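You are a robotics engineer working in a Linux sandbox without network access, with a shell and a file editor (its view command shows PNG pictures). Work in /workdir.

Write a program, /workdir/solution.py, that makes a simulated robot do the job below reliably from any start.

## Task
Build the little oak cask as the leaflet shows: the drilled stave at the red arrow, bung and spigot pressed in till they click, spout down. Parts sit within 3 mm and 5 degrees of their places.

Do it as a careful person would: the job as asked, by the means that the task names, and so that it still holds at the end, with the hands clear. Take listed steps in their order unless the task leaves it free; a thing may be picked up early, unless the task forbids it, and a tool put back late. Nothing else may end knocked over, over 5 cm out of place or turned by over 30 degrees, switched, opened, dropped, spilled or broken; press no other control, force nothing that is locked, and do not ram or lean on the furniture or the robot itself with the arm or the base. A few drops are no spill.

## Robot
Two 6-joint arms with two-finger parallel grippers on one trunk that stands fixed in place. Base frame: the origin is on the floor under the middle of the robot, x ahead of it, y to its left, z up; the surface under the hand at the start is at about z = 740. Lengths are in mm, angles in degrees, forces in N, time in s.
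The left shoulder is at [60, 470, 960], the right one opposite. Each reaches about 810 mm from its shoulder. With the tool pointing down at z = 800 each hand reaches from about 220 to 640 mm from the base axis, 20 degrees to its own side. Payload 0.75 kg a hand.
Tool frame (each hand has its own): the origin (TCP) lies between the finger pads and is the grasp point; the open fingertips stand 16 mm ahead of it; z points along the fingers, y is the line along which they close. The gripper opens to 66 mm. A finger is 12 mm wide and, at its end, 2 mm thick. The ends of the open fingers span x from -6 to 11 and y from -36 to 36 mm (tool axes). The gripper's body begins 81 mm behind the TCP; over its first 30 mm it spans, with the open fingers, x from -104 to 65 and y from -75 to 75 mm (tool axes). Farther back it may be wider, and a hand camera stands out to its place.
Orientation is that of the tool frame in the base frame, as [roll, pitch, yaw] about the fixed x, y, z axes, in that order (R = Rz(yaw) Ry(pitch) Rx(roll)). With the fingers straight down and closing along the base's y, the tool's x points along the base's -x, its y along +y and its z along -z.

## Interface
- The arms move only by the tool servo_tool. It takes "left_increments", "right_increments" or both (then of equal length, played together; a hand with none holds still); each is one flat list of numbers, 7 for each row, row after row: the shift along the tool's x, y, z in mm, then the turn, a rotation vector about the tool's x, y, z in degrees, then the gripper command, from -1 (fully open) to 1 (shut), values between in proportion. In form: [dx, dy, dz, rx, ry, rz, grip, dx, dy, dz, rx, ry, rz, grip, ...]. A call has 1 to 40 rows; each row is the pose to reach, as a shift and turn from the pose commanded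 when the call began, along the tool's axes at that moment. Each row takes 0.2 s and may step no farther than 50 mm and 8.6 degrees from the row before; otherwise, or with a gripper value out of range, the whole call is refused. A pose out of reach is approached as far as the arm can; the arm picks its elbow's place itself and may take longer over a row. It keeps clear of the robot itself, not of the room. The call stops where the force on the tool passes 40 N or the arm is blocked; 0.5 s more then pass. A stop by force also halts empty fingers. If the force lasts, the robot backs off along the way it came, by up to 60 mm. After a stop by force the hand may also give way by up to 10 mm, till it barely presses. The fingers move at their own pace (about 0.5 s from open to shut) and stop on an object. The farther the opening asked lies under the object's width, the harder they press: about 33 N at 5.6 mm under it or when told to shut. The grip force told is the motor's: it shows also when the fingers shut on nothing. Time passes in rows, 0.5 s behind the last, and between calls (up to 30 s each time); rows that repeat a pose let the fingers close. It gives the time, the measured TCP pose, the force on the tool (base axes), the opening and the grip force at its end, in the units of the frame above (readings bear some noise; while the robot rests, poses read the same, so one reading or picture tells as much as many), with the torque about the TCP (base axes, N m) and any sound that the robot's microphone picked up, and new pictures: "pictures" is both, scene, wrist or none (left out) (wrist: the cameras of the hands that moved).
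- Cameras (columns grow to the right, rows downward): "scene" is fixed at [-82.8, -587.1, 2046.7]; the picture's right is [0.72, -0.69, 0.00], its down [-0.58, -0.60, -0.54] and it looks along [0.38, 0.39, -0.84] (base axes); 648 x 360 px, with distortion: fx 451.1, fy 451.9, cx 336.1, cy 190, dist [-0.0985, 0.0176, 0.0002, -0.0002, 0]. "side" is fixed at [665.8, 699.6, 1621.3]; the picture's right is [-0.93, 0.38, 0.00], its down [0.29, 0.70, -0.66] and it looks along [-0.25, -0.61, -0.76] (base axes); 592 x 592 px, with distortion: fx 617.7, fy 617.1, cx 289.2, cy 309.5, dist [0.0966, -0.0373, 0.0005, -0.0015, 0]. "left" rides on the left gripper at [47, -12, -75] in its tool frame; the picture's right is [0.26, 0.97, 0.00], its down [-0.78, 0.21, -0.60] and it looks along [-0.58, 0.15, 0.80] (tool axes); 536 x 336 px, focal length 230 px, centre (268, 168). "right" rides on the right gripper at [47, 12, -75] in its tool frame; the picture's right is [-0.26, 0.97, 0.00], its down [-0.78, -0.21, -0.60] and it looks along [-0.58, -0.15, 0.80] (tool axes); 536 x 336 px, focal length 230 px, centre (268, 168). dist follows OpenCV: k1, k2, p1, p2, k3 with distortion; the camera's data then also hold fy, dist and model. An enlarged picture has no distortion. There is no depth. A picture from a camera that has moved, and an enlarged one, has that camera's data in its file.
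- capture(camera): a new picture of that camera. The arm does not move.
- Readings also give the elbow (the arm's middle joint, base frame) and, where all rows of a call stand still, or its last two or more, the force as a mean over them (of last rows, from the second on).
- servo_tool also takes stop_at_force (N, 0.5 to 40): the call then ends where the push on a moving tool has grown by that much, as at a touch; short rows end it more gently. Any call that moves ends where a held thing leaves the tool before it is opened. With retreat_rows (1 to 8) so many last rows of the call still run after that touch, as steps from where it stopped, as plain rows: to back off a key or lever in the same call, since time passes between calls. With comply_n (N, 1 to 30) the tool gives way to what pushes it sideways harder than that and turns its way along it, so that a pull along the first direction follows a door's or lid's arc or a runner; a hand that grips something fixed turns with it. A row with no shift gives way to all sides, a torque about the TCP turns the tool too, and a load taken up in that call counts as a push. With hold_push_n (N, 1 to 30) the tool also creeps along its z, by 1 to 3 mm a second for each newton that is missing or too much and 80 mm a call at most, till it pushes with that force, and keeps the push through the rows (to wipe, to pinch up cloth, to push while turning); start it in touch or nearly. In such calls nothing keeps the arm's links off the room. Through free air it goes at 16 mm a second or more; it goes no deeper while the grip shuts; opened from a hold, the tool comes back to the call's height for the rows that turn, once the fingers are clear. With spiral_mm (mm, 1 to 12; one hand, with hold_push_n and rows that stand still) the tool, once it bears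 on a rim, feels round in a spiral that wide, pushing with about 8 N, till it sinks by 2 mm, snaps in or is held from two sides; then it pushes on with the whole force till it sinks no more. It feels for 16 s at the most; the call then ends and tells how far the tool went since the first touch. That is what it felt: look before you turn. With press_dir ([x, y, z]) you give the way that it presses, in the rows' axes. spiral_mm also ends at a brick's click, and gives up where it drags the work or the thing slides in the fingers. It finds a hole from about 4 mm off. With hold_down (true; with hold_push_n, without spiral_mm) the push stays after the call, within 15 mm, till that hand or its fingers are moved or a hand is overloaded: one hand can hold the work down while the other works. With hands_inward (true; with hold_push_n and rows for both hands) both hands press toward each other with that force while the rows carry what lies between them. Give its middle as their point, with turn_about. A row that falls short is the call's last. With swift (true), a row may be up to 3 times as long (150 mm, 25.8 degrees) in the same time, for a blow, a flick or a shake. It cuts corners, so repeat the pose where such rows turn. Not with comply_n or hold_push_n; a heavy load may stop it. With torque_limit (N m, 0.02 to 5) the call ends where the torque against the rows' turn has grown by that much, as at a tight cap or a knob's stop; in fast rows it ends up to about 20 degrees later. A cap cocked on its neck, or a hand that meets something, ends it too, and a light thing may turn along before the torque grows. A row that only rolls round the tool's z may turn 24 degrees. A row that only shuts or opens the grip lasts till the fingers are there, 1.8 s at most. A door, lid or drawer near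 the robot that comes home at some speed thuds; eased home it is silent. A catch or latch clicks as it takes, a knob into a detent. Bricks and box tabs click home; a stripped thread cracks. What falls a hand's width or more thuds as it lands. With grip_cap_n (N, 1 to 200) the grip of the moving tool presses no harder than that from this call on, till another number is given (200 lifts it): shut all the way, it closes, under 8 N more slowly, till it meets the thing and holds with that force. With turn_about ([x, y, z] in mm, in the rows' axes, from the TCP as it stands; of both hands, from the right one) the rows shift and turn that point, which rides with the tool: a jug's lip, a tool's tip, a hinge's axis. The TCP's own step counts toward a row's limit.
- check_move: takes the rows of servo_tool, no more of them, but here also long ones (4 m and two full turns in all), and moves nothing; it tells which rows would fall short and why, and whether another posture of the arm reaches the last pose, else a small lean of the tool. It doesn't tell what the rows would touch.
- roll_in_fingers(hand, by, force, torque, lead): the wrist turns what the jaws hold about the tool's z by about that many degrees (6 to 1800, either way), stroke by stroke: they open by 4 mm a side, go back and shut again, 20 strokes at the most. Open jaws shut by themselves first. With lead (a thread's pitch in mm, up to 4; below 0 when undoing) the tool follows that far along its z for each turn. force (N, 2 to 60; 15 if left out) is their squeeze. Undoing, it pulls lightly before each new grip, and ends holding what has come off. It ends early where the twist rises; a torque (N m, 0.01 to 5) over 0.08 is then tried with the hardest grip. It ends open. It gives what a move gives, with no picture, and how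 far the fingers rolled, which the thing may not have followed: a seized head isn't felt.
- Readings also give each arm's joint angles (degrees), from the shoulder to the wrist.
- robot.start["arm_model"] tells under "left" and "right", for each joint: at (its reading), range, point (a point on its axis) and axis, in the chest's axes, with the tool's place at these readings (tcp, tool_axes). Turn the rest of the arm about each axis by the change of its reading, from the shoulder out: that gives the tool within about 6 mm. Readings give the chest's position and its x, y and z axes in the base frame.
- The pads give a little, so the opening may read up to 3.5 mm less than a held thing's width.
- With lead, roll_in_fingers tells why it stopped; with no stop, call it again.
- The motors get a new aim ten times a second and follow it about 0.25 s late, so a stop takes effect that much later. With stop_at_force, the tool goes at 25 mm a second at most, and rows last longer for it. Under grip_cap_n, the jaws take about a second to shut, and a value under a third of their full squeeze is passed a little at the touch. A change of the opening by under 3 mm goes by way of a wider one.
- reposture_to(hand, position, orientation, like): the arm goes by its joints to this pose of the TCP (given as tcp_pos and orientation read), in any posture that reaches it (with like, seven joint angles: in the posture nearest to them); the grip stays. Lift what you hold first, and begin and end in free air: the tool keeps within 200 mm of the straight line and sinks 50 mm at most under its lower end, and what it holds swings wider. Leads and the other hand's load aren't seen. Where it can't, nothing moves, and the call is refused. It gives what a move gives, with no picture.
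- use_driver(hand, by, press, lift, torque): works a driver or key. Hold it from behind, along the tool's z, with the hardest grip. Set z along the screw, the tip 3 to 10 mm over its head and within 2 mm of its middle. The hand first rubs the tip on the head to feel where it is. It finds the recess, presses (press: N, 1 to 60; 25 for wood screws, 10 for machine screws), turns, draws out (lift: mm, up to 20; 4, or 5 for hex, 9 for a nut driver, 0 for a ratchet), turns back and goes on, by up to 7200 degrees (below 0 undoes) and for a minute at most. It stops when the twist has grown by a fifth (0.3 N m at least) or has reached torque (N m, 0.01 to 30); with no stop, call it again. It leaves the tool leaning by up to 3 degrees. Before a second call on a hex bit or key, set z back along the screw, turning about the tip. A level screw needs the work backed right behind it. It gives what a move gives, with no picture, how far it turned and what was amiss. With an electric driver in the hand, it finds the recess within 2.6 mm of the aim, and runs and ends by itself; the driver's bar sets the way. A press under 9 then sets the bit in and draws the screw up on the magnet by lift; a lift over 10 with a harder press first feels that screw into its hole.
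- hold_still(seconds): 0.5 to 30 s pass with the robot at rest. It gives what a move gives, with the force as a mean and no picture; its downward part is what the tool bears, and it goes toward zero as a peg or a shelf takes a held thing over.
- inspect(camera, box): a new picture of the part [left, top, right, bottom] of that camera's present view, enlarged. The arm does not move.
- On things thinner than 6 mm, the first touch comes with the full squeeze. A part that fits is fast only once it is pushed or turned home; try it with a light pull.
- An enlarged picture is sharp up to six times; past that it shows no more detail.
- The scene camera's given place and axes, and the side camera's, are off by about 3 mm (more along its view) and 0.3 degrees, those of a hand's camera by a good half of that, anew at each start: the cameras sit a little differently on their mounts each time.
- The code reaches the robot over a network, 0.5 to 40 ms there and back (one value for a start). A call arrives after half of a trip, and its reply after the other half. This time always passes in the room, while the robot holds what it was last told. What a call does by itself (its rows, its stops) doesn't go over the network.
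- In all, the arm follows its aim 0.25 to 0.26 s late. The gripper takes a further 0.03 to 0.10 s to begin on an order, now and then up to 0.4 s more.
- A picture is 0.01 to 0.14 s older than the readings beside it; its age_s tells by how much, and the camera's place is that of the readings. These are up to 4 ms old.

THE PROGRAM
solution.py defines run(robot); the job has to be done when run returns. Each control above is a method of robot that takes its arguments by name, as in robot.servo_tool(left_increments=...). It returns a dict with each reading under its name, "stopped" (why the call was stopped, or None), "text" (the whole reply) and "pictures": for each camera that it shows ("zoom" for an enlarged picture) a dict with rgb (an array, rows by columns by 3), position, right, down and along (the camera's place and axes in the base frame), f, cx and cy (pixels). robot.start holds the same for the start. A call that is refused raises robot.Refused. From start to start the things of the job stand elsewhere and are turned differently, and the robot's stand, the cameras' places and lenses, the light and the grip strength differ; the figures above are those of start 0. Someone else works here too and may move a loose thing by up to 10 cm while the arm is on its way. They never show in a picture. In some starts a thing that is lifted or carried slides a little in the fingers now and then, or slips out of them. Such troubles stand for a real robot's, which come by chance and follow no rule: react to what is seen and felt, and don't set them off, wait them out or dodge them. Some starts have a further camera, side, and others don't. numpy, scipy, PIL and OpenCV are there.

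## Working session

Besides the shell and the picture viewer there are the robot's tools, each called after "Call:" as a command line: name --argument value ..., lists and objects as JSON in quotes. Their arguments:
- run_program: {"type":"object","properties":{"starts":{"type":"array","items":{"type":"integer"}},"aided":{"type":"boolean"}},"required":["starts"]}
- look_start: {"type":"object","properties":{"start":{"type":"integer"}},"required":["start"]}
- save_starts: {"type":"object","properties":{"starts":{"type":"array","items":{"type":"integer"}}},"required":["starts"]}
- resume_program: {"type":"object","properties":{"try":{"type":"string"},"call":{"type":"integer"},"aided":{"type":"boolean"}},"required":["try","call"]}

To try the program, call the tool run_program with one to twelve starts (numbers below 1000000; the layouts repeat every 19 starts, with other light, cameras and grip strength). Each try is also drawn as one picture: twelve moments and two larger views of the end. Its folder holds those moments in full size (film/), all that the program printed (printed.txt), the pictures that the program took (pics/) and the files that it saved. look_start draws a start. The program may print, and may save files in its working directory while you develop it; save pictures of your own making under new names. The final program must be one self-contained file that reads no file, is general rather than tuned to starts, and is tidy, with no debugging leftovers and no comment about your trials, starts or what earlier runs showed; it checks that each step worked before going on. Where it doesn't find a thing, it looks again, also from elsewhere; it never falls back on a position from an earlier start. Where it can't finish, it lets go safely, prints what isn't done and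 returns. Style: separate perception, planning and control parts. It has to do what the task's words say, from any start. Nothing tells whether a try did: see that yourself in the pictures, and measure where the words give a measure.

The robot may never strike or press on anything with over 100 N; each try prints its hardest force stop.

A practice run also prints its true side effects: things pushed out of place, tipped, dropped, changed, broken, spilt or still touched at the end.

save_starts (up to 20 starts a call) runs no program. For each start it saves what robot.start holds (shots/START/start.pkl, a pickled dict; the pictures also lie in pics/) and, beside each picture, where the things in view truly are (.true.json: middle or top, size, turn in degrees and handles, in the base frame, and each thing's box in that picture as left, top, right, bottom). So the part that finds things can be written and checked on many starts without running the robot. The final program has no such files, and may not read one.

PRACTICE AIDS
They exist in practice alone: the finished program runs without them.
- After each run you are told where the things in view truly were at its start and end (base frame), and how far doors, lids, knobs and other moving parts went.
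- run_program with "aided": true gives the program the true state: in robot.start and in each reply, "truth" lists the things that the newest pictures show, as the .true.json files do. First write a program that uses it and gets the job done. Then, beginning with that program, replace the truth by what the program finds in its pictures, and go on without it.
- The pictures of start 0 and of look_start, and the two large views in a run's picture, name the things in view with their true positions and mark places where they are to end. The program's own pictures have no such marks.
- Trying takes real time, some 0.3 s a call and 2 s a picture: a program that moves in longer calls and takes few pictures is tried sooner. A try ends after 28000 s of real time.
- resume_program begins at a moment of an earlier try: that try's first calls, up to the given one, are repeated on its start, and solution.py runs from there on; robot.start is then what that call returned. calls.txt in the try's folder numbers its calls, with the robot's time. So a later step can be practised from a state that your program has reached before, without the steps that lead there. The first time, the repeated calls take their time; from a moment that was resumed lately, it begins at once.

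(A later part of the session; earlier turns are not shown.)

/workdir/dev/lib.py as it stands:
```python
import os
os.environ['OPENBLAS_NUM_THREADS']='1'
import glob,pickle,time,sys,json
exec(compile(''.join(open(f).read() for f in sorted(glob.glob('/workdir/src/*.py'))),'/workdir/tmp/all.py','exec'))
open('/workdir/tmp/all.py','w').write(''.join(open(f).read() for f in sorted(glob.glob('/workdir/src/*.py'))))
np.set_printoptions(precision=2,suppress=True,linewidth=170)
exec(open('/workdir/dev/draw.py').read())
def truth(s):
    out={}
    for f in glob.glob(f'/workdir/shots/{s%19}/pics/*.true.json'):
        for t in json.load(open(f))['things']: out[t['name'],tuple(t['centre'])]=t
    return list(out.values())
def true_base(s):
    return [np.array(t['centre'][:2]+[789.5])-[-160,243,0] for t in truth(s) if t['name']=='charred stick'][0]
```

```bash
cd /workdir && cat src/f_find.py
```

```text
# ======================================================================================
# Perception: finding parts whose place is not known, from several views.
# ======================================================================================

WORK_SPACE = np.array([[TABLE_EDGE - 4, -560, TABLE_LEVEL + 3], [330, 640, 220]])
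STRAIGHT_EDGE = Shape(marks=[(np.array([-40 * Z, 40 * Z]), np.array([X, -X]))],
                      blocks=[box(-1, 1, -1, 1, -40, 40)], spacing=7)
LENGTHWISE = (np.abs(STAVE.tangents[:, 2]) > 0.9) & ~STAVE.rounded
STAVE_WAIST = np.flatnonzero(LENGTHWISE & (np.abs(STAVE.points[:, 2] - 75) < 55))[::7]
STAVE_EDGES = np.r_[np.flatnonzero(LENGTHWISE)[::6], np.flatnonzero(np.abs(STAVE.tangents[:, 2]) < 0.9)[::3]]
STAVE_FLIPS = pose([-0.5, 0, 75]) @ turn(180 * np.array([0 * X, X, Y, Z])) @ pose([0.5, 0, -75])
LOOK_ALIKES = {STAVE: STAVE_FLIPS, TAP_STAVE: STAVE_FLIPS, SPIGOT: turn(np.outer(np.arange(0, 360, 90), X))}
SPIGOT_BARREL = SPIGOT.corners[np.abs(SPIGOT.corners[:, 2]) < 8.5]
STAVE_STRAY = np.array([1.3, 1.3, 1, 1.3, 1.3, 6])
HOOP_COLOURS = {"iron hoop": (-1.7, 0.35), "steel hoop": (-0.42, 0.17), "brass hoop": (-0.5, 1.4)}


def in_work_space(points):
    return ((points > WORK_SPACE[0]) & (points < WORK_SPACE[1])).all(-1)


def floor_heights(spots):
    """The height of the kit's topmost surface at each of these spots."""
    heights = np.full(len(spots), TABLE_LEVEL)
    for solid in KIT.solids:
        top = solid.corners[:, 2].max()
        heights[(solid.distance(np.c_[spots, np.full(len(spots), top - 1)]) < 0) & (heights < top)] = top
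    return heights


def slides(reach):
    return pose(np.outer(np.arange(-reach, reach + 1, 2.5), Z))


def landmarks(shape, poses):
    """Numbers that lie close together for like poses."""
    return apply(poses, shape.centre + shape.radius * np.array([0.2 * X, 0.6 * Z, -0.6 * Z])).reshape(-1, 9)


def line_coordinates(middles, directions):
    """Numbers that lie close together for pieces of the same line."""
    squares = directions[:, :, None] * directions[:, None, :]
    return np.c_[middles - 0.85 * directions * dot(middles - middles.mean(0), directions)[:, None],
                 45 * squares.reshape(-1, 9)]


def shade_score(views, body, others):
    """How well the light and the dark patches of a body are borne out."""
    points, normals, shades = np.split(body.shape.patches, [3, 6], 1)
    points, normals, score = apply(body.pose, points), normals @ body.pose[:3, :3].T, 0.0
    for view in views:
        seen = (dot(unit(view.eye - points), normals) > 0.25) & view.shows(points, others)
        score += view.lightness(view.project(points[seen])) @ shades[seen, 0]
    return score


def hoop_metal(views, body, others):
    """Which hoop has the lightness and the warmth of this one's wall."""
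    outward = circle(1, 0, 36)
    points = apply(body.pose, body.shape.centre + outward * (body.shape.corners[:, 0].max() - 1))
    colours = [np.zeros((1, 2))]
    for view in views:
        steep = np.abs(dot(unit(view.eye - points), outward @ body.pose[:3, :3].T))
        u, v = np.round(view.project(points[(steep > 0.35) & view.shows(points, others)])).astype(int).T
        red, green, blue = (view.rgb[v, u] + 8.0).T
        colours.append(np.log(np.c_[green / view.middle_shade, red / blue]))
    colour = np.median(np.vstack(colours), 0)
    return min(HOOP_COLOURS, key=lambda name: norm(colour - HOOP_COLOURS[name]))


def drilled_score(views, at, others):
    """How clearly a stave at this pose shows the tap hole and its ring."""
    return refine(views, Body("", TAP_HOLE_ONLY, at), doubt(0.6, 0.2), others, (3,)).score


class Search:
    """Views in the kit's frame, with the edges wiped out that the robot and known things explain."""

    def __init__(self, views, known):
        self.views, self.known = views, []
        self.maps = [self._uncovered_ridges(view) for view in views]
        for body in known:
            self.explain(body)

    @staticmethod
    def _uncovered_ridges(view):
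        pixels = np.stack(np.meshgrid(*[np.arange(2, size, 4) for size in view.size]), -1)
        covered = hidden_by(view.occluders, view.eye, view.eye + 2000 * view.rays(pixels), 1.5)
        clear = cv2.resize((~covered).astype(np.uint8), tuple(view.size), interpolation=cv2.INTER_NEAREST)
        return np.clip(view.ridge_maps(1.3) * (200 * clear), -127, 127).astype(np.int8)

    def explain(self, body):
        for view, maps in zip(self.views, self.maps):
            outline = Outline(view, body, self.known)
            pixels, normals, _ = outline.linearise(body.pose)
            reach = 0.7 * body.shape.spacing * view.focal / norm(apply(body.pose, outline.points) - view.eye)
            along = normals[:, ::-1] * [-1, 1] * reach[:, None]
            strokes = np.round(np.stack([pixels - along, pixels + along], 1)).astype(np.int32)
            for k, ridges in enumerate(maps):
                near = strokes[(outline.directions - k + 1) % 8 <= 2]
                cv2.polylines(ridges.view(np.uint8), list(near), False, 0, 4)
        self.known.append(body)

    def blurred(self):
        """The same search, more forgiving of poses that are a little off."""
        other = copy.copy(self)
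        other.maps = [np.array([cv2.GaussianBlur(2 * ridges.astype(np.int16), (0, 0), 2.2) for ridges in maps])
                      for maps in self.maps]
        return other

    def sweep(self, shape, poses, chosen):
        """How much unexplained edge the chosen points of a shape meet at each pose."""
        if len(poses) > 1500:
            return np.concatenate([self.sweep(shape, part, chosen)
                                   for part in np.array_split(poses, len(poses) // 1500 + 1)])
        points, tangents, normal1, normal2 = (rows[chosen].astype(np.float32) for rows in (
            shape.points, shape.tangents, shape.normal1, shape.normal2))
        scores = np.zeros(len(poses), np.float32)
        for view, maps in zip(self.views, self.maps):
            local = (inv(view.pose) @ poses).astype(np.float32)
            eyes = inv(local)[:, :3, 3].astype(np.float32)
            front1, front2 = (eyes @ normal.T > dot(normal, points) for normal in (normal1, normal2))
            facing = (front1 | front2) & ~(shape.rounded[chosen] & front1 & front2)
            x, y, z = (local[:, k, :3] @ points.T + local[:, k, 3:] for k in range(3))
            dx, dy, dz = (local[:, k, :3] @ tangents.T for k in range(3))
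            z = np.maximum(z, 10)
            x, y = x / z, y / z
            length, direction = cv2.cartToPolar(y * dz - dy, dx - x * dz)
            u, v = (np.clip(a * view.focal + (middle + 0.5), 0, size - 1).astype(np.int32)
                    for a, middle, size in zip((x, y), view.middle.tolist(), view.size.tolist()))
            layer = (direction * (8 / np.pi) + 0.5).astype(np.int32) % 8
            met = maps.ravel().take((layer * maps.shape[1] + v) * maps.shape[2] + u)
            scores += dot(met * facing, np.minimum(length * view.focal / z, 1))
        return scores / 200

    def best_variant(self, shape, poses, changes, chosen):
        """For each pose, the best one that these changes make of it, and its score."""
        tried = poses[:, None] @ changes
        scores = self.sweep(shape, tried.reshape(-1, 4, 4), chosen).reshape(len(poses), -1)
        return tried[np.arange(len(poses)), scores.argmax(1)], scores.max(1)

    def climb(self, shape, poses, chosen, stray, samples=40):
        """Move each pose to a better one nearby."""
        random = np.random.default_rng(0)
        for scale in (1, 0.65, 0.4):
            twists = np.vstack([np.zeros(6), scale * stray * random.normal(size=(samples, 6))])
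            poses, scores = self.best_variant(shape, poses, shape.nudged(np.eye(4), twists), chosen)
        return poses, scores

    def overlap(self, shape, poses):
        """How deep the shape lies in the known things at each pose."""
        middles = [2 * body.distance(apply(poses, shape.centre)) for body in self.known if body.shape is shape]
        return -np.min([clearance(CORES.get(shape, shape), poses, self.known, 0.0), *middles], 0)

    def fit(self, shape, start):
        fit = refine(self.views, Body("", shape, start), doubt(3, 4), self.known, (4, 3))
        fit.score += shade_score(self.views, Body("", shape, fit.pose), self.known)
        fit.score -= 8 * max(self.overlap(shape, fit.pose[None])[0] - 3, 0) ** 2
        fit.score *= in_work_space(apply(fit.pose, shape.centre))
        return fit

    def _segments(self, view, maps):
        """The rays through the ends of a view's unexplained straight edges."""
        grey = cv2.convertScaleAbs(np.log(view.rgb[..., 1:].mean(-1) + 25), alpha=105, beta=-338)
        found = cv2.createLineSegmentDetector().detect(grey)[0]
        ends = np.zeros((0, 2, 2)) if found is None else found.reshape(-1, 2, 2)
        along = ends[:, 1] - ends[:, 0]
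        directions = np.round(np.arctan2(along[:, 0], -along[:, 1]) / np.pi * 8).astype(int) % 8
        spots = ends[:, None, 0] + along[:, None] * np.linspace(0.1, 0.9, 9)[:, None]
        u, v = np.clip(spots + 0.5, 0, view.size - 1).astype(int).T
        worth = maps[directions, v, u].mean(0) * (norm(along) - 10)
        return view.rays(ends[[k for k in np.argsort(-worth)[:110] if worth[k] > 0 and norm(along[k]) > 10]])

    def lines(self, most):
        """Straight edges in space, no longer than a stave, as poses with z along them."""
        segments = [(view.eye, self._segments(view, maps)) for view, maps in zip(self.views, self.maps)]
        middles, directions = [0 * Z], [Z]
        for (eye_a, rays_a), (eye_b, rays_b) in itertools.combinations(segments, 2):
            plane_a, plane_b = (unit(np.cross(rays[:, 0], rays[:, 1])) for rays in (rays_a, rays_b))
            a, b = np.nonzero(np.abs(plane_a @ plane_b.T) < 0.98)
            depth_a = (plane_b[b] @ (eye_b - eye_a))[:, None] / dot(rays_a[a], plane_b[b, None])
            depth_b = (plane_a[a] @ (eye_a - eye_b))[:, None] / dot(rays_b[b], plane_a[a, None])
            ends = np.concatenate([eye_a + rays_a[a] * depth_a[..., None],
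                                   eye_b + rays_b[b] * depth_b[..., None]], 1)
            along = unit(ends[:, 1] - ends[:, 0])
            places = dot(ends - ends[:, :1], along[:, None])
            shared = np.minimum(places[:, 2:].max(1), places[:, 1]) - np.maximum(places[:, 2:].min(1), 0)
            good = ((shared > 18) & (np.ptp(places, axis=1) < 175) & (depth_a > 0).all(1)
                    & (depth_b > 0).all(1) & in_work_space(ends.mean(1)))
            middles.append((ends[:, 0] + along * (places.min(1) + places.max(1))[:, None] / 2)[good])
            directions.append(along[good])
        middles, directions = np.vstack(middles), np.vstack(directions)
        poses = frame(middles, directions, [0.48, 0.6, 0.64])
        scores = self.sweep(STRAIGHT_EDGE, poses, slice(None))
        return poses[distinct(line_coordinates(middles, directions), scores, 5, most)]

    def stave_candidates(self, most):
        """Staves laid along the straight edges, and staves that stand in the racks."""
        lines = self.lines(25 * most + 150)
        rolls = turn(np.outer(np.arange(0, 360, 12), Z))
        rolled = [self.best_variant(STAVE, lines, np.vstack([rolls @ pose([-x, y, -75]),
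                                                            rolls @ pose([-x, -y, -75])]), STAVE_WAIST)
                  for x, y in ((STAVE_INSIDE, 14.2), (3.5, 17.6))]
        poses, scores = map(np.concatenate, zip(*rolled))
        poses = poses[distinct(landmarks(STAVE, poses), scores, 10, 14 * most + 60)]
        poses = self.climb(STAVE, poses, STAVE_WAIST, STAVE_STRAY)[0]
        poses = self.best_variant(STAVE, poses, np.vstack([slides(55), slides(55) @ STAVE_FLIPS[1]]), STAVE_EDGES)[0]
        leans = np.array([pose(0.4 * abs(sideways) * Z) @ turn([sideways, lean, 0]) @ turn(way * Z)
                          for way in (0, 180) for lean in range(-9, 10) for sideways in np.arange(-9, 10, 1.5)])
        racked = self.best_variant(STAVE, pose(RACK_SLOTS), leans, STAVE_EDGES)[0]
        return np.vstack([poses[in_work_space(apply(poses, STAVE.centre))], racked])

    def fit_stave(self, start):
        """Fit a stave either end first and either face up."""
        poses = start @ STAVE_FLIPS
        for _ in range(2):
            poses = self.climb(STAVE, poses, STAVE_EDGES, STAVE_STRAY, 60)[0]
            poses, scores = self.best_variant(STAVE, poses, slides(20), STAVE_EDGES)
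        fits = [self.fit(STAVE, at) for at in poses[scores >= scores.max() - 0.25 * abs(scores.max())]]
        return max(fits, key=lambda fit: fit.score)

    def staves(self, wanted, hints=()):
        """Up to so many staves, the clearest first; each that is found helps to find the next.

        The candidates are rated by the edges that they meet; if staves are still lacking, by a full fit.
        """
        found = []
        for least, is_thorough in ((65, False), (48, False), (48, True), (48, True)):
            before, misses = len(found), 0
            pool = np.array([*self.stave_candidates(wanted - before), *hints])
            pool = pool[self.overlap(STAVE, pool) < 7]
            ratings = np.array([self.fit(STAVE, at).score for at in pool]) if is_thorough else None
            left = np.arange(len(pool))
            while len(found) < wanted and misses < 6 and len(left):
                best = pool[left[(ratings[left] if is_thorough else self.sweep(STAVE, pool[left], STAVE_EDGES)).argmax()]]
                left = left[norm(landmarks(STAVE, pool[left]) - landmarks(STAVE, best)) > 20]
                fit = self.fit_stave(best)
                if fit.score > least:
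                    found.append(fit)
                    self.explain(Body("stave", STAVE, fit.pose))
                    left = left[self.overlap(STAVE, pool[left]) < 7]
                else:
                    misses += 1
            if len(found) == wanted or (len(found) == before and is_thorough):
                break
        return found

    def resting(self, shape, attitudes, zone, most=6):
        """Likely poses of a part that rests within a zone of the kit, turned in one of these ways."""
        spots = np.stack(np.meshgrid(*[np.arange(low, high, 4.0) for low, high in zone.T]), -1).reshape(-1, 2)
        spots = np.c_[spots, floor_heights(spots)]
        attitudes, sole = attitudes @ pose(-shape.centre), SPIGOT_BARREL if shape is SPIGOT else shape.corners
        attitudes = pose(np.outer(-apply(attitudes, sole)[..., 2].min(1), Z)) @ attitudes
        points = np.flatnonzero(~shape.rounded | (shape.radius > 30))
        coarse, few = self.blurred(), points[::len(points) // (120 if shape is SPIGOT else 50) + 1]
        poses, scores = map(np.concatenate, zip(*[
            coarse.best_variant(shape, pose(part), attitudes, few)
            for part in np.array_split(spots, len(spots) * len(attitudes) // 20000 + 1)]))
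        poses = poses[distinct(apply(poses, shape.centre), scores, 8, 8 * most)]
        stray = np.r_[2, 2, 3, np.full(3, np.clip(300 / shape.radius, 4, 12))]
        poses = coarse.climb(shape, poses, few, stray)[0]
        poses, scores = self.climb(shape, poses, np.arange(0, len(shape.points), len(shape.points) // 150 + 1), stray / 2)
        return poses[distinct(apply(poses, shape.centre), scores, shape.radius / 2, most)]
```

```bash
cd /workdir && grep -n "held thing left" runs/028_start58/log.txt | head; n=$(grep -n "held thing left" runs/028_start58/log.txt | head -1 | cut -d: -f1); sed -n "$((n-14)),$((n+22))p" runs/028_start58/log.txt | cut -c1-330; cat dev/rec.py | head -120
```

```text
172: 178  320.4    25   STOPPED servo_tool stopped in row 2 (right hand): the held thing left the tool; the commanded pose is now the measured one
173: 178  320.4    25   TEXT stopped in row 2 (right hand): the held thing left the tool; the commanded pose is now the measured one
269: 277  496.7    43   STOPPED servo_tool stopped in row 9 (left hand): the held thing left the tool; the commanded pose is now the measured one
270: 277  496.7    43   TEXT stopped in row 9 (left hand): the held thing left the tool; the commanded pose is now the measured one
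 157  279.4    23  == CK stave S(0) seated 2
 157  279.4    23  pass_on stave@[ 34. 242.  70.] G(right,w31,o66,c5.2,f636,p[ -4.  -1. 142.],y[ 0.3  -0.95  0.  ],z[ 0.83  0.26 -0.5 ]) .
 159  285.5    23   v83 left f230 | kit 97/0.69/97 d1.4,0.1 | stave 48/0.62/49 d0.8,1.1
 161  291.8    23   v84 right f230 | kit 140/0.55/140 d1.6,0.1 | stave 40/0.64/3 d3.7,4.6
 163  293.7    23   v85 right f230 | kit 103/0.62/103 d2.1,0.2 | stave 13/0.40/13 d0.7,0.6
 166  299.6    23   grip right 0.0 -> 30.2 F [-5.4, -5.9, 1.6]
 167  300.9    23   grip left 50.6 -> 50.4 F [1.5, -0.7, -2.2]
 169  303.3    24   v86 left f230 | kit 82/0.67/82 d1.5,0.1 | stave 45/0.60/48 d2.2,3.3
 170  303.3    24  v87 right f230 | kit 85/0.71/85 d2.4,0.2 | stave 24/0.58/24 d2.6,2.8
 170  303.3    24  == CK stave S(0) seated 2
 170  303.3    24  pass_on stave@[-65. 110. 202.] G(left,w15,o66,c5.6,f142,p[ 0.  0. 30.],y[1. 0. 0.],z[0.   0.71 0.71]) .
 172  309.9    25   v88 right f230 | kit 129/0.56/129 d3.6,0.3 | stave 30/0.59/31 d0.3,0.1
 174  315.6    25   v89 left f230 | kit 165/0.62/165 d0.6,0.2 | stave 42/0.61/46 d2.5,3.7
 176  317.7    25   v90 left f230 | kit 113/0.59/113 d1.2,0.2 | stave 38/0.55/19 d0.3,0.3
 178  320.4    25   STOPPED servo_tool stopped in row 2 (right hand): the held thing left the tool; the commanded pose is now the measured one
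 178  320.4    25   TEXT stopped in row 2 (right hand): the held thing left the tool; the commanded pose is now the measured one
 178  320.4    25  PRINT Setback: the stave has slipped out.
 178  320.4    25  recover stave@[-124.   98.  114.]
 178  320.4    25   forget stave@[-124.   98.  114.]
 178  320.4    25   take_stock . . 5 .
 180  328.1    25    TEXT heard: thud, thud, thud
 183  330.2    25    v91 left f230 | kit 409/0.77/409 d1.1,0.2
 185  333.9    25    v92 left f230 | kit 281/0.70/281 d1.7,0.1
 187  337.5    25    v93 left f230 | kit 353/0.73/353 d1.5,0.1
 189  343.0    25    v94 left f230 | kit 434/0.75/434 d1.3,0.2
 191  346.9    25    v95 left f230 | kit 326/0.71/326 d0.5,0.1
 193  350.7    25    v96 scene f1448 | kit 597/0.74/597 d0.3,0.0
 194  350.7    25    forget bung@[-123.  187.  -25.]
 194  350.7    33    add stave@[-19. 213. -34.]
 194  350.7    33  v97 side f2333 | kit 554/0.77/554 d0.2,0.0
 194  350.7    33  == CK stave S(0) seated 2
 194  350.7    33  check_on stave@[-21. 194. -18.]
 196  365.7    33   v98 left f230 | kit 375/0.81/375 d0.9,0.1 | stave 101/0.75/102 d1.3,1.5
 197  365.7    33   v99 left f564 | kit 123/0.87/123 d0.1,0.0 | stave 154/0.84/154 d0.4,0.6
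 199  372.3    33   v100 left f230 | kit 148/0.85/148 d0.8,0.1 | stave 68/0.80/68 d0.3,0.1
 200  372.3    35  take stave@[-22. 194. -17.] G(left,w33,o51,c0.9,f427,p[ -3.   0. 135.],y[0. 1. 0.],z[1. 0. 0.])
 200  372.3    35   v101 left f436 | kit 94/0.85/94 d0.2,0.0 | stave 82/0.83/82 d0.1,0.0


# ---- development only: logging, recording and checkpoints
import os,pickle,time,glob,json,traceback,resource,builtins
CFG=json.load(open('/workdir/dev/cfg.json'))
np.set_printoptions(precision=2,suppress=True,linewidth=200)
_S=dict(n=0,calls=0,clock=0,depth=0);_LOG=open('log.txt','a');_MOV=open('moves.txt','a')
def log(*a): builtins.print(f"{_S['calls']:4d} {_S['clock']:6.1f} {time.process_time():5.0f} "+' '*_S['depth'],*a,file=_LOG,flush=True)
def print(*a): log('PRINT',*a)
_SEEN=Counter();_RT=Counter();_RN=Counter()
class Proxy:
    def __init__(s,r,start): s.r,s.start,s.Refused=r,start,r.Refused
    def __getattr__(s,k):
        def f(**kw):
            _S['calls']+=1;t0=time.time();o=getattr(s.r,k)(**kw);_RT[k]+=time.time()-t0;_RN[k]+=1;_S['clock']=o.get('clock',_S['clock'])
            if o.get('stopped'):log('STOPPED',k,o['stopped'])
            if 1:
                for l in o['text'].split('\n'):
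                    if l.strip() and (k not in('capture','inspect') or 'heard' in l) and not l.startswith(('clock','left_','right_','chest')):
                        key=''.join(c for c in l if c.isalpha())[:60];_SEEN[key]+=1
                        if _SEEN[key]<3 or any(x in l for x in('sound','heard','click','thud')):log('TEXT',l[:260])
            return o
        return f
def _short(a):
    if isinstance(a,Body):return f"{a.name}@{apply(inv(_J.world.kit.pose),a.centre).round()}"
    if isinstance(a,Grip):return f"G({a.hand},w{a.width:.0f},o{a.opening:.0f},c{a.cost:.1f},f{a.family},p{apply(a.pose,PAD).round()},y{a.pose[:3,1].round(2)},z{a.pose[:3,2].round(2)})"
    if isinstance(a,Placing):return f"P(c{a.cost:.1f},s{a.short},o{a.opening:.0f})"
    if isinstance(a,Touch):return f'T({a.hand},p{a.point.round()},s{a.shift.round()},z{a.pose[:3,2].round(2)})'
    if isinstance(a,Seat):return f"S({azimuth(a.goal[:3,3]):.0f})"
    if isinstance(a,(str,int,float)):return str(a)
    return '.'
def trace(cls,*names):
    for name in names:
        def wrap(f,name=name):
            def g(self,*a,**k):
                log(name,*map(_short,a));_S['depth']+=1
                try:return f(self,*a,**k)
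                finally:_S['depth']-=1
            return g
        if hasattr(cls,name):setattr(cls,name,wrap(getattr(cls,name)))
trace(Hands,'take','pass_on','press','shove','drag','centre','slide_to_middle','lay_down');trace(Mover,'_get_clear');trace(Eyes,'examine','review','find_in_hand','find_swung');trace(Scout,'take_stock','find_tap_stave');trace(Job,'recover','check_on','dislodge');trace(Insertion,'hover','ease_home','press_home')
_ii=Insertion.__init__
def _init(self,*a):log('insertion',*map(_short,a[1:]),_short(_J.hands.grip_on(a[1])));_ii(self,*a)
Insertion.__init__=_init
_pic=Driver.picture
def _picture(self,camera,around=None):
    _flush();v=_pic(self,camera,around);_S['n']+=1;_S['view']=(self.world,camera,v,_S['n'],[]);return v
Driver.picture=_picture
def _flush():
    if _S.get('view'):
        w,name,v,n,notes=_S.pop('view')
        log(f'v{n} {name} f{v.focal:.0f}',*notes)
        if CFG.get('save',1):
            d=dict(name=name,rgb=cv2.imencode('.jpg',v.rgb,[1,96])[1],f=v.focal,c=v.middle+.5,pose=_S.pop('vpose',v.pose),occ=[(b.name,'palm' if b.shape is PALM else 'limb' if b.shape is LIMB else [k for k in FINGERS if FINGERS[k] is b.shape][0],b.pose) for b in v.occluders],things=_S.pop('things',None) or [(t.name,t.pose,t.holder) for t in w.things],tag='')
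            pickle.dump(d,open(f'v{n:03d}.pkl','wb'))
_loc=locate
def locate(*a,**k):
    _S['fit']=_loc(*a,**k);return _S['fit']
_meas=World._measure
def _measure(self,name,view,body,*a):
    before=inv(self.camera(name))@body.pose;r=_meas(self,name,view,body,*a);f=_S['fit']
    if _S.get('view'):
        d=body.shape.twist(before,inv(self.camera(name))@body.pose) if r else np.zeros(6)
        _S['view'][4].append(f"| {body.name[:5]} {'' if r else 'NO '}{f.score:.0f}/{f.share:.2f}/{f.lead:.0f}"+(f" d{norm(d[:3]):.1f},{norm(d[3:]):.1f}" if r else ''))
        _S['things']=[(t.name,t.pose,t.holder) for t in self.things]
    return r
World._measure=_measure
def _report(tag,thing,seat):
    _flush();rel=inv(seat.at(0))@thing.pose
    log(tag,np.array(seat.miss(thing.pose)),'tip',apply(rel,seat.tip)-seat.tip,'rot',rotvec(rel)[:2],'sd',round(_J.world.doubt_between(thing,seat.tip,seat.host),2))
_wa=Eyes.watch
def _watch(self,thing,seat,*a):
    _report('pre',thing,seat);r=_wa(self,thing,seat,*a);_report('miss' if r else 'miss UNSEEN',thing,seat);return r
Eyes.watch=_watch
_fis=Eyes._fit_in_seat
def _fit(self,seat,views):
    _flush();f=_fis(self,seat,views);log('miss fit',seat.name,len(views),'views',f'{f.score:.0f}/{f.share:.2f}/{f.in_sight:.0f}',np.array(seat.miss(self.world.kit.pose@f.pose)),'home' if seat.is_home(self.world.kit.pose@f.pose) else 'NOT HOME');return f
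Eyes._fit_in_seat=_fit
_stm=Hands.slide_to_middle
def _slide_to_middle(self,hand,seat):
    _stm(self,hand,seat);_flush();log('lid at',self.world.on_kit(seat.thing.pose)[:3,3])
Hands.slide_to_middle=_slide_to_middle
_le=Driver.lean
def _lean(self,hand,tool,point,force):
    r=_le(self,hand,tool,point,force);log('lean',hand,force.round(1),'F',self.reply[hand+'_force'],'off',(self.world.tool(hand)-tool)[:3,3],'ok' if r else 'CUT');return r
Driver.lean=_lean
_pl=Driver._play
def _play(self,hand,aims,*o):
    _flush();r=_pl(self,hand,aims,*o);R=self.reply
    builtins.print(json.dumps([_S['calls'],hand,self.aim_is_known[hand],*[np.round(x,3).tolist() for x in (self.aim[hand],self.world.joints[hand],R[hand+'_force'],R[hand+'_wrist_torque'],R[hand+'_gripper_width'])]]),file=_MOV,flush=True);return r
Driver._play=_play
_fo=Driver.follow
def _follow(self,hand,path,*a,**k):
    q0=self.world.joints[hand];r=_fo(self,hand,path,*a,**k);path=np.atleast_2d(path)
    builtins.print(json.dumps([_S['calls'],hand,np.round(q0,3).tolist(),np.round(path,3).tolist(),np.round(self.world.joints[hand],3).tolist(),np.round(self.world.joints[OTHER[hand]],3).tolist()]),file=_PAT,flush=True)
    if not r or np.abs(self.world.joints[hand]-path[-1]).max()>3:log('SHORT',hand,self.world.joints[hand]-path[-1],self.reply['text'].replace('\n',' ; ')[:420])
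    return r
Driver.follow=_follow;_PAT=open('paths.txt','a')
def cheat(eyes):
    w=eyes.world
    for n,p in pickle.load(open('/workdir/dev/cheat.pkl','rb'))[int(os.getcwd().split('start')[-1])%19]:w.add(n,KINDS[n].shape,w.kit.pose@p,doubt(2,2))
    eyes.planner.unseen_height=12;return True
if CFG.get('cheat'):Scout.survey=cheat
_gr=Driver.grip
def _grip(self,hand,opening):
    r=_gr(self,hand,opening);log('grip',hand,round(opening,1),'->',r,'F',self.reply[hand+'_force']);return r
Driver.grip=_grip
_add=World.add
def _a(self,name,*a):
    t=_add(self,name,*a);log('add',_short(t));return t
World.add=_a
_fg=World.forget
def _f(self,t):log('forget',_short(t));_fg(self,t)
World.forget=_f
_adv=Job.advance
def _advance(self,seat):
    _flush();w,m=self.world,self.mover
    ck=dict(S={k:_S[k] for k in('n','calls','clock')},w={k:v for k,v in vars(w).items() if k not in('things','kit')},things=[{k:v for k,v in vars(t).items() if k!='shape'} for t in w.things],
        m={k:v for k,v in vars(m).items() if k not in('robot','world','planner','reply','lag')},lag={h:vars(m.lag[h]) for h in HANDS},unseen=self.planner.unseen_height,
        seats=[(w.things.index(s.thing) if s.thing in w.things else None,s.has_clicked) for s in self.seats],tcp=[m.reply[h+'_tcp_pos'] for h in HANDS])
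```

```bash
cd /workdir && grep -h "held thing left" runs/02[4-8]_start*/log.txt | cut -c1-330 | head -60; cat src/e_world.py
```

```text
 217  469.1   108   STOPPED servo_tool stopped in row 30 (right hand): the held thing left the tool; the commanded pose is now the measured one
 217  469.1   108   TEXT stopped in row 30 (right hand): the held thing left the tool; the commanded pose is now the measured one
 637 1341.5   331   STOPPED servo_tool stopped in row 13 (left hand): the held thing left the tool; the commanded pose is now the measured one
 637 1341.5   331   TEXT stopped in row 13 (left hand): the held thing left the tool; the commanded pose is now the measured one
 757 1634.0   420    STOPPED servo_tool stopped in row 5 (left hand): the held thing left the tool; the commanded pose is now the measured one
 757 1634.0   420    TEXT stopped in row 5 (left hand): the held thing left the tool; the commanded pose is now the measured one
 640 1363.2   312   STOPPED servo_tool stopped in row 19 (left hand): the held thing left the tool; the commanded pose is now the measured one
 640 1363.2   312   TEXT stopped in row 19 (left hand): the held thing left the tool; the commanded pose is now the measured one
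1027 2295.6   567  STOPPED servo_tool stopped in row 10 (right hand): the held thing left the tool; the commanded pose is now the measured one
1027 2295.6   567  TEXT stopped in row 10 (right hand): the held thing left the tool; the commanded pose is now the measured one
 664 1522.5   412   STOPPED servo_tool stopped in row 8 (left hand): the held thing left the tool; the commanded pose is now the measured one
 664 1522.5   412   TEXT stopped in row 8 (left hand): the held thing left the tool; the commanded pose is now the measured one
 915 2077.0   572   STOPPED servo_tool stopped in row 14 (left hand): the held thing left the tool; the commanded pose is now the measured one
 915 2077.0   572   TEXT stopped in row 14 (left hand): the held thing left the tool; the commanded pose is now the measured one
 720 1552.6   382   STOPPED servo_tool stopped in row 6 (left hand): the held thing left the tool; the commanded pose is now the measured one
 720 1552.6   382   TEXT stopped in row 6 (left hand): the held thing left the tool; the commanded pose is now the measured one
 745 1479.4   352   STOPPED servo_tool stopped in row 2 (left hand): the held thing left the tool; the commanded pose is now the measured one
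 745 1479.4   352   TEXT stopped in row 2 (left hand): the held thing left the tool; the commanded pose is now the measured one
 510 1061.8   265    STOPPED servo_tool stopped in row 1 (left hand): the held thing left the tool; the commanded pose is now the measured one
 510 1061.8   265    TEXT stopped in row 1 (left hand): the held thing left the tool; the commanded pose is now the measured one
 231  471.6   125   STOPPED servo_tool stopped in row 7 (left hand): the held thing left the tool; the commanded pose is now the measured one
 231  471.6   125   TEXT stopped in row 7 (left hand): the held thing left the tool; the commanded pose is now the measured one
 593 1220.8   314   STOPPED servo_tool stopped in row 11 (left hand): the held thing left the tool; the commanded pose is now the measured one
 593 1220.8   314   TEXT stopped in row 11 (left hand): the held thing left the tool; the commanded pose is now the measured one
 730 1494.7   393   STOPPED servo_tool stopped in row 9 (left hand): the held thing left the tool; the commanded pose is now the measured one
 758 1581.2   429   STOPPED servo_tool stopped in row 7 (left hand): the held thing left the tool; the commanded pose is now the measured one
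 608 1201.8   276   STOPPED servo_tool stopped in row 9 (left hand): the held thing left the tool; the commanded pose is now the measured one
 608 1201.8   276   TEXT stopped in row 9 (left hand): the held thing left the tool; the commanded pose is now the measured one
 894 1753.8   419  STOPPED servo_tool stopped in row 11 (right hand): the held thing left the tool; the commanded pose is now the measured one
 894 1753.8   419  TEXT stopped in row 11 (right hand): the held thing left the tool; the commanded pose is now the measured one
 178  320.4    25   STOPPED servo_tool stopped in row 2 (right hand): the held thing left the tool; the commanded pose is now the measured one
 178  320.4    25   TEXT stopped in row 2 (right hand): the held thing left the tool; the commanded pose is now the measured one
 277  496.7    43   STOPPED servo_tool stopped in row 9 (left hand): the held thing left the tool; the commanded pose is now the measured one
 277  496.7    43   TEXT stopped in row 9 (left hand): the held thing left the tool; the commanded pose is now the measured one
 330  560.2    46   STOPPED servo_tool stopped in row 10 (left hand): the held thing left the tool; the commanded pose is now the measured one
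 330  560.2    46   TEXT stopped in row 10 (left hand): the held thing left the tool; the commanded pose is now the measured one
 555  943.6    76   STOPPED servo_tool stopped in row 17 (left hand): the held thing left the tool; the commanded pose is now the measured one
 555  943.6    76   TEXT stopped in row 17 (left hand): the held thing left the tool; the commanded pose is now the measured one


# ======================================================================================
# Perception: one Kalman filter over the arms' errors, the cameras' mounts and all things.
# ======================================================================================

FIXED_CAMERAS = ("scene", "side")


def doubt(mm, degrees):
    """The covariance of a twist, from one size or three for its shift and for its turn."""
    return np.diag(np.r_[np.broadcast_to(mm, 3), np.broadcast_to(degrees, 3)] ** 2.0)


def hinged(spread, lever):
    """The doubt in a pose, told about a point that lies so far from the one that it was told about."""
    carry = np.eye(6)
    carry[:3, 3:] = np.radians(np.cross(np.eye(3), lever)).T
    return carry @ spread @ carry.T


IN_FRONT, IN_FRONT_DOUBT = pose([520, 0, 740 - TABLE_LEVEL]), doubt([50, 70, 4], [0.1, 0.1, 2])


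def camera_pose(picture):
    return frame(picture["position"], picture["along"], picture["down"])


def hand_bodies(hand, tool, opening):
    return [Body(hand, PALM, tool),
            *[Body(hand, FINGERS[side], tool @ pose(side * opening / 2 * Y)) for side in (1, -1)]]


def arm_bodies(hand, tool, elbow, opening):
    """The palm, the two fingers, the forearm and the upper arm."""
    wrist = apply(tool, -HAND_LENGTH * Z)
    sideways = np.cross(Z, wrist - SHOULDER[hand])
    return hand_bodies(hand, tool, opening) + [Body(hand, LIMB, frame(elbow, wrist - elbow, sideways)),
                                               Body(hand, LIMB, frame(SHOULDER[hand], elbow - SHOULDER[hand], sideways))]


class Thing(Body):
    """A body whose pose is estimated: against the kit, or in the hand that holds it."""

    def __init__(self, name, shape, slot):
        super().__init__(name, shape, np.eye(4))
        self.slot, self.anchor, self.holder, self.seated, self.drilled = slot, np.eye(4), None, False, 0.0


class World:
    def __init__(self, start):
        self.state, self.spread = np.zeros(0), np.zeros((0, 0))
        self.things, self.joints, self.opening = [], {}, {}
        self.arm_slots = {hand: self._new_slot(np.diag(ARM_ERROR_SIZE ** 2)) for hand in HANDS}
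        self.mounts = dict(CAMERA_MOUNT)
        self.camera_slots = {hand: self._new_slot(doubt(1.7, 0.2)) for hand in HANDS}
        for name in FIXED_CAMERAS:
            if name in start["pictures"]:
                self.mounts[name] = camera_pose(start["pictures"][name])
                self.camera_slots[name] = self._new_slot(doubt([3, 3, 6], 0.3))
        self.free_slots = []
        self.kit = Thing("kit", KIT, self._new_slot(IN_FRONT_DOUBT))
        self.kit.anchor = IN_FRONT
        self.things.append(self.kit)
        self.read(start)

    def _new_slot(self, spread):
        self.state = np.r_[self.state, np.zeros(len(spread))]
        self.spread = block_diag(self.spread, spread)
        return np.arange(len(self.state) - len(spread), len(self.state))

    def read(self, reply):
        """Take in new readings."""
        for hand in HANDS:
            axes = Rotation.from_euler("xyz", reply[hand + "_orientation"], degrees=True).as_matrix()
            joints = backward(hand, pose(reply[hand + "_tcp_pos"], axes))
            if hand in self.joints:
                self.jog(hand, np.exp(-np.abs(joints - self.joints[hand]) / 1.5))
            self.joints[hand], self.opening[hand] = joints, reply[hand + "_gripper_width"]
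        self._refresh()

    def jog(self, hand, kept=np.full(6, 0.5)):
        """After a move or a touch, only a share is kept of what was known of the joints' play."""
        play = self.arm_slots[hand][PLAY]
        self.state[play] *= kept
        self.spread[play] *= kept[:, None]
        self.spread[:, play] *= kept
        self.spread[play, play] += ARM_ERROR_SIZE[PLAY] ** 2 * (1 - kept ** 2)
        self._refresh()

    def reach(self, hand, joints):
        """Where the tool and the elbow truly are at these readings."""
        return forward(hand, joints, self.state[self.arm_slots[hand]])

    def posture(self, hand, tool):
        """The readings at which the tool truly has this pose."""
        errors = self.state[self.arm_slots[hand]]
        aim = pose(-errors[SHIFT]) @ tool
        for _ in range(2):
            joints = backward(hand, aim) - errors[OFFSET] - errors[PLAY]
            aim = aim @ inv(forward(hand, joints, errors)[0]) @ tool
        return backward(hand, aim) - errors[OFFSET] - errors[PLAY]

    def tool(self, hand, state=None):
        state = self.state if state is None else state
        return forward(hand, self.joints[hand], state[..., self.arm_slots[hand]])[0]

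    def mount(self, name, state=None):
        twist = (self.state if state is None else state)[..., self.camera_slots[name]]
        return self.mounts[name] @ pose(twist[..., :3], rot(twist[..., 3:]))

    def camera(self, name, state=None):
        return self.tool(name, state) @ self.mount(name, state) if name in HANDS else self.mount(name, state)

    def _pose_of(self, thing, state):
        twist = state[..., thing.slot]
        if thing.holder:
            return self.tool(thing.holder, state) @ nudged(pose(PAD), twist) @ pose(-PAD) @ thing.anchor
        placed = thing.shape.nudged(thing.anchor, twist)
        return placed if thing is self.kit else self._pose_of(self.kit, state) @ placed

    def _refresh(self):
        for thing in self.things:
            thing.pose = self._pose_of(thing, self.state)

    def on_kit(self, at):
        """A pose as it reads in the kit's frame."""
        return inv(self.kit.pose) @ at

    def add(self, name, shape, at, spread):
        thing = Thing(name, shape, self.free_slots.pop() if self.free_slots else self._new_slot(spread))
        self.things.append(thing)
        self.put(thing, at, spread)
        return thing

    def forget(self, thing):
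        self.things.remove(thing)
        self.free_slots.append(thing.slot)

    def put(self, thing, at, spread, holder=None):
        """Start afresh on a thing. The doubt of a held one is about the pads, in the tool's axes."""
        thing.holder, thing.anchor = holder, inv(self.tool(holder) if holder else self.kit.pose) @ at
        self.state[thing.slot] = self.spread[thing.slot] = self.spread[:, thing.slot] = 0
        self.loosen(thing, spread)
        self._refresh()

    def count_as_seated(self, thing, seated=True):
        """The edges of the seated staves serve as the kit's own."""
        thing.seated = seated
        self.kit.shape = KIT.joined([Body(stave.name, stave.shape, self.on_kit(stave.pose))
                                     for stave in self.things if stave.seated and "stave" in stave.name])

    def loosen(self, thing, spread):
        self.spread[np.ix_(thing.slot, thing.slot)] += spread

    def named(self, name):
        return [thing for thing in self.things if thing.name == name]

    def held_by(self, hand):
        return [thing for thing in self.things if thing.holder == hand]

    def arm(self, hand):
        return arm_bodies(hand, *self.reach(hand, self.joints[hand]), self.opening[hand])

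    def in_the_way(self, name):
        """The parts of the robot that can hide things from this camera."""
        return [body for hand in HANDS for body in self.arm(hand)
                if hand != name or body.shape in FINGERS.values()]

    def view(self, name, picture):
        return View(picture, self.camera(name), self.in_the_way(name))

    def measure(self, name, view, thing, sure=(4.0, 0.3, 1.5), **search):
        """Find a thing in the view just taken by this camera, and learn from it if it is clear."""
        others = [other for other in self.things if other is not thing]
        noise, ray = doubt(0.15, 0.08), thing.centre - view.eye
        noise[:3, :3] += np.outer(ray, ray) * (0 if thing is self.kit else 0.003) ** 2
        return self._measure(name, view, thing, lambda state: self._pose_of(thing, state),
                             others, sure, noise, search)

    def measure_fingers(self, hand, view):
        """Learn where the camera sits on the hand from the open fingers in its view."""
        view = copy.copy(view)
        view.occluders = []
        return self._measure(hand, view, Body(hand, OPEN_FINGERS, self.tool(hand)),
                             lambda state: self.tool(hand, state), [], (8.0, 0.35, 2.0), doubt(0.5, 0.5), {})

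    def _measure(self, name, view, body, pose_of, others, sure, noise, search):
        camera, start = self.camera(name), pose_of(self.state)

        def seeming_twist(state):
            return body.shape.twist(start, camera @ inv(self.camera(name, state)) @ pose_of(state))

        slopes = seeming_twist(self.state + 0.01 * np.eye(len(self.state))).T / 0.01
        expected = slopes @ self.spread @ slopes.T + noise
        view.pose = camera
        fit = locate([view], body, expected, others, **search)
        if np.any(np.array([fit.score, fit.share + min(fit.score, 16) / 400, fit.lead]) < sure):
            return None
        gain = self.spread @ slopes.T @ np.linalg.inv(expected)
        seen, change = body.shape.twist(start, fit.pose), np.zeros(len(self.state))
        for _ in range(3):
            change = gain @ (seen - seeming_twist(self.state + change) + slopes @ change)
        self.state += change
        self.spread -= gain @ (expected - fit.spread) @ gain.T
        self.spread = (self.spread + self.spread.T) / 2
        self._refresh()
        view.pose, view.occluders = self.camera(name), self.in_the_way(name)
        return fit

    def doubt_between(self, thing, point, other):
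        """How far a point that rides on a thing may be off against the other, in its least known direction."""
        def place(state):
            return apply(inv(self._pose_of(other, state)) @ self._pose_of(thing, state), point)

        slopes = (place(self.state + 0.01 * np.eye(len(self.state))) - place(self.state)).T / 0.01
        return np.sqrt(np.linalg.eigvalsh(slopes @ self.spread @ slopes.T)[-1])
```

```bash
cd /workdir && grep -E "^\[(17[6-9]|18[0-1])," runs/028_start58/moves.txt | cut -c1-330; grep -E "^\[(74[3-8])," runs/024_start72/moves.txt | cut -c1-330; sed -n 120,200p dev/rec.py; cat dev/shift.py; cat dev/ck.py; cat dev/x_drop.py
```

```text
[177, "left", true, [-23.696, 30.258, 122.478, -132.321, 66.919, 68.546], [-23.466, 30.581, 123.368, -132.225, 66.636, 68.742], [-3.5, 1.8, 3.5], [-0.05, -0.08, -0.06], 32.9]
[179, "right", true, [14.714, -32.395, 105.054, 0.46, 84.744, 0.204], [17.162, -31.323, 105.398, -1.24, 85.055, 2.034], [3.3, 0.7, 3.0], [0.04, -0.04, 0.07], 0.0]
[180, "left", false, [-9.274, 42.412, 65.466, -51.97, 87.173, -37.677], [-9.489, 41.942, 66.326, -52.4, 86.98, -37.139], [-8.6, 1.5, 1.2], [-0.09, -0.09, 0.04], 65.7]
[743, "right", true, [27.647, 31.148, 95.449, 98.817, 61.97, -108.456], [27.35, 31.629, 96.577, 98.454, 61.749, -108.827], [-5.7, -3.7, 1.2], [-0.02, -0.08, 0.11], 33.0]
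[744, "right", true, [30.094, 33.162, 92.97, 100.064, 60.209, -108.191], [29.813, 33.594, 94.067, 99.749, 60.14, -108.604], [-5.7, -3.5, 1.5], [-0.01, -0.04, 0.13], 33.0]
[746, "left", true, [-14.78, -31.88, 104.817, -0.095, 85.126, -0.168], [-13.965, -32.358, 106.851, -1.266, 83.729, 1.285], [3.1, -1.6, 4.0], [0.0, -0.06, 0.0], 0.0]
[747, "right", false, [12.019, 36.912, 74.711, 58.937, 85.93, 22.602], [12.22, 36.671, 75.436, 59.449, 85.957, 22.082], [-8.0, -1.1, 0.3], [0.01, -0.09, -0.03], 65.8]
        seats=[(w.things.index(s.thing) if s.thing in w.things else None,s.has_clicked) for s in self.seats],tcp=[m.reply[h+'_tcp_pos'] for h in HANDS])
    if not os.path.exists('start.pkl'):pickle.dump(m.robot.start,open('start.pkl','wb'))
    pickle.dump(ck,open(f"ck{_S['calls']:04d}.pkl",'wb'));log('== CK',seat.name,_short(seat),'seated',sum(t.seated for t in w.things))
    if sum(t.seated for t in w.things)>=CFG.get('stop',99) or time.time()-_T0>CFG.get('limit',1e9) or os.path.exists('STOP'):raise _Stop
    return _adv(self,seat)
Job.advance=_advance;_T0=time.time()
class _Stop(Exception):pass
def restore(J,ck):
    w=J.world;vars(w).update(ck['w']);vars(J.mover).update(ck['m']);J.planner.unseen_height=ck['unseen'];w.things=[]
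    for h in ck.get('lag',()):vars(J.mover.lag[h]).update(ck['lag'][h])
    for d in ck['things']:
        t=w.kit if d['name']=='kit' else Thing(d['name'],LEAFLET if d['name']=='leaflet' else KINDS[d['name']].shape,0);vars(t).update(d);w.things.append(t)
    for s,(k,c) in zip(J.seats,ck['seats']):s.thing,s.has_clicked=None if k is None else w.things[k],c
    w.count_as_seated(w.kit,False)
def run(robot):
    global _J
    ck=None
    if CFG.get('resume'):
        ck=pickle.load(open(CFG['resume'],'rb'));start=pickle.load(open(os.path.dirname(CFG['resume'])+'/start.pkl','rb'))
    _J=J=Job(Proxy(robot,start if ck else robot.start))
    if ck:
        restore(J,ck);_S.update(ck['S'])
        log('resumed',ck['tcp'],[robot.start.get(h+'_tcp_pos') for h in HANDS])
        if 'left_tcp_pos' in robot.start:J.mover._take(robot.start)
        if any(s.thing for s in J.stages[1]):J.stages=J.stages[1:]
    try:
        if CFG.get('exp'):exec(open(CFG['exp']).read(),globals());experiment(J)
        else:
            if ck or J.prepare():J.assemble()
            J.persist(J.withdraw)
    except _Stop:pass
    except Exception:log(traceback.format_exc());builtins.print('EXC',traceback.format_exc()[-300:])
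    _flush();log('END',resource.getrusage(0).ru_maxrss//1024,'MB',round(time.time()-_T0),'s',{k:(_RN[k],round(_RT[k])) for k in _RT},os.cpu_count(),cv2.getNumThreads(),{k:v for k,v in os.environ.items() if 'THREADS' in k});builtins.print('seated',sum(t.seated for t in J.world.things),'cpu',round(time.process_time()))
# shift.py case... : simulate the shifting of awkward staves
exec(open('dev/lib.py').read());exec(open('dev/ck.py').read());exec(open('dev/fake.py').read())
_s=open('dev/shove.py').read();exec(_s[_s.index('tiles=[]'):_s.index('def trial')])
def trial(w,t,tag,seed=1):
    P=Planner(w);P.random=np.random.default_rng(seed);P.unseen_height=12;G=GripPlanner(P);T=ShiftPlanner(TouchPlanner(G));nd=0;seq=[];out=[];fails=0;k=0
    while k<6 and fails<3:
        t0=time.time();ws=G.ways_to_take(t,[],most=6000);c=min([g.cost for g in ws],default=99);p=w.on_kit(t.pose)
        out.append(f'{apply(p,t.shape.centre)[:2].round()}y{azimuth(p[:3,2]):.0f} c{c:.1f} a{T.awkwardness(t,t.pose[None])[0]:.1f}')
        ex=c-3.3-.4*k;tc=None
        if ex<=0:break
        S=T.plan(t,.3 if ex<1.2 else -1.5-fails,.7*nd);tc=S and S.touch
        if not tc:
            if c<99:break
            fails+=1;out.append('none');continue
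        sh=t.pose[:3,:3]@tc.shift;seq.append((t.pose,t.pose@tc.pose,sh));out.append(f'[{"drag" if S.is_drag else "shove"} {S.cost:.1f} {tc.hand[0]} {norm(sh):.0f}mm t{angle((t.pose@tc.pose)[:3,2],-Z):.0f} {time.time()-t0:.0f}s]')
        sh=sh*P.random.uniform(.75,1)+P.random.normal(size=3)*[2,2,0];nd=S.is_drag*(nd+1);w.put(t,pose(sh)@t.pose if S.is_drag else shoved(w,t,apply(t.pose,tc.point)+P.random.normal(size=(1,3))*[2,2,0],sh[None])[0],doubt(1,1));k+=1
    seq.append((t.pose,None,None));print(tag,*out,flush=True);draw(w,t,seq)
for a in sys.argv[2:]:
    r,c,*seed=a.split(':')
    if r.isdigit():
        w=fake_world(int(r));t=min(w.things,key=lambda t:norm(apply(inv(w.kit.pose),t.centre)[:2]-eval(c)));w.things=[x for x in w.things if 'stave' not in x.name or x is t]
    else:
        f=sorted(x for x in glob.glob(f'runs/{r}/ck*.pkl') if int(x[-8:-4])>=int(c))[0]
        w=load_ck(f).world;t=[t for t in w.named('stave') if not t.seated][0]
    trial(w,t,a,*map(int,seed))
while len(tiles)%4:tiles.append(tiles[0]*0)
cv2.imwrite(sys.argv[1],np.vstack([np.hstack(tiles[k:k+4]) for k in range(0,len(tiles),4)])[...,::-1])
# load a checkpoint offline (needs dev/lib.py)
_s=open('/workdir/dev/rec.py').read();exec(_s[_s.index('def restore'):_s.index('def run(')])
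def load_ck(f):
    ck=pickle.load(open(f,'rb'));start=pickle.load(open(os.path.dirname(f)+'/start.pkl','rb'))
    class R: pass
    r=R();r.start=start;J=Job(r);restore(J,ck);return J
def moves(run): return [[np.array(x) if isinstance(x,list) else x for x in json.loads(l)] for l in open(run+'/moves.txt')]
def experiment(J):
    s=int(os.getcwd().split('start')[-1]);w=J.world
    J.prepare()
    if s%19==9:
        at=lambda xy:min(w.named('stave'),key=lambda t:norm(apply(inv(w.kit.pose),t.centre)[:2]-xy))
        a,b=at((186,203)),at((184,111))
        J.check_on(a);J.hands.take(a,min(J.grips.ways_to_take(a,[]),key=lambda g:g.cost));J.lay_down(a)
        cask=Body('cask',Shape(blocks=[lathe([(62,0),(56,150)])]),w.kit.pose);_r=Planner.room
        Planner.room=lambda self,*k:_r(self,*k)+[cask]
        def go():
            t=at((170,80));J.check_on(t,2)
            g=min(J.grips.ways_to_take(t,[]),key=lambda g:g.cost,default=None);log('STATE',_short(t),azimuth(w.on_kit(t.pose)[:3,2]),g and _short(g))
            if time.time()-_T0>CFG['limit']:raise _Stop
            if (not g or g.cost>3.3+.4*J.tally['shifts']) and J.shift(t,-2):return False
            if not g:raise Setback('no way')
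            J.hands.take(t,g);log('READY');raise _Stop
        J.persist(go);return
    seat=J.seats[14 if s%2 else 16];n=[0]
    def run(self,*a):
        tool=self.tool_at(seat.engage+20,1)
        if seat.name=='lid':tool=pose([-20,-190,-90])@tool
        else:tool=pose([-15,35*(-1)**(n[0]+s//2),0])@tool
        n[0]+=1;log('READY',n[0],_short(J.hands.grip_on(self.thing)))
        if n[0]==4:raise _Stop
        if seat.name=='lid' and n[0]==2:
            T=nudged(tool,np.c_[np.zeros((400,3)),np.random.default_rng(0).normal(size=(400,3))*70]);up=(T@inv(w.tool(self.hand))@self.thing.pose)[:,2,2]
            q=w.posture(self.hand,T);ok=(room_to_move(q)>6)&(J.planner.arm_clearance(self.hand,q,J.planner.room(),66)>15);tool=T[np.where(ok,up,9).argmin()];log('tilted',up[ok].min())
        self.mover.make_room(self.hand,tool);self.mover.go_to(self.hand,tool)
        self.mover.grip(self.hand,66);w.put(self.thing,self.thing.pose,doubt(5,5));J.tally['insertions']=0
        raise Lost(self.thing,'has slipped out')
    Insertion.run=run
    J.persist(J.advance,seat)
```

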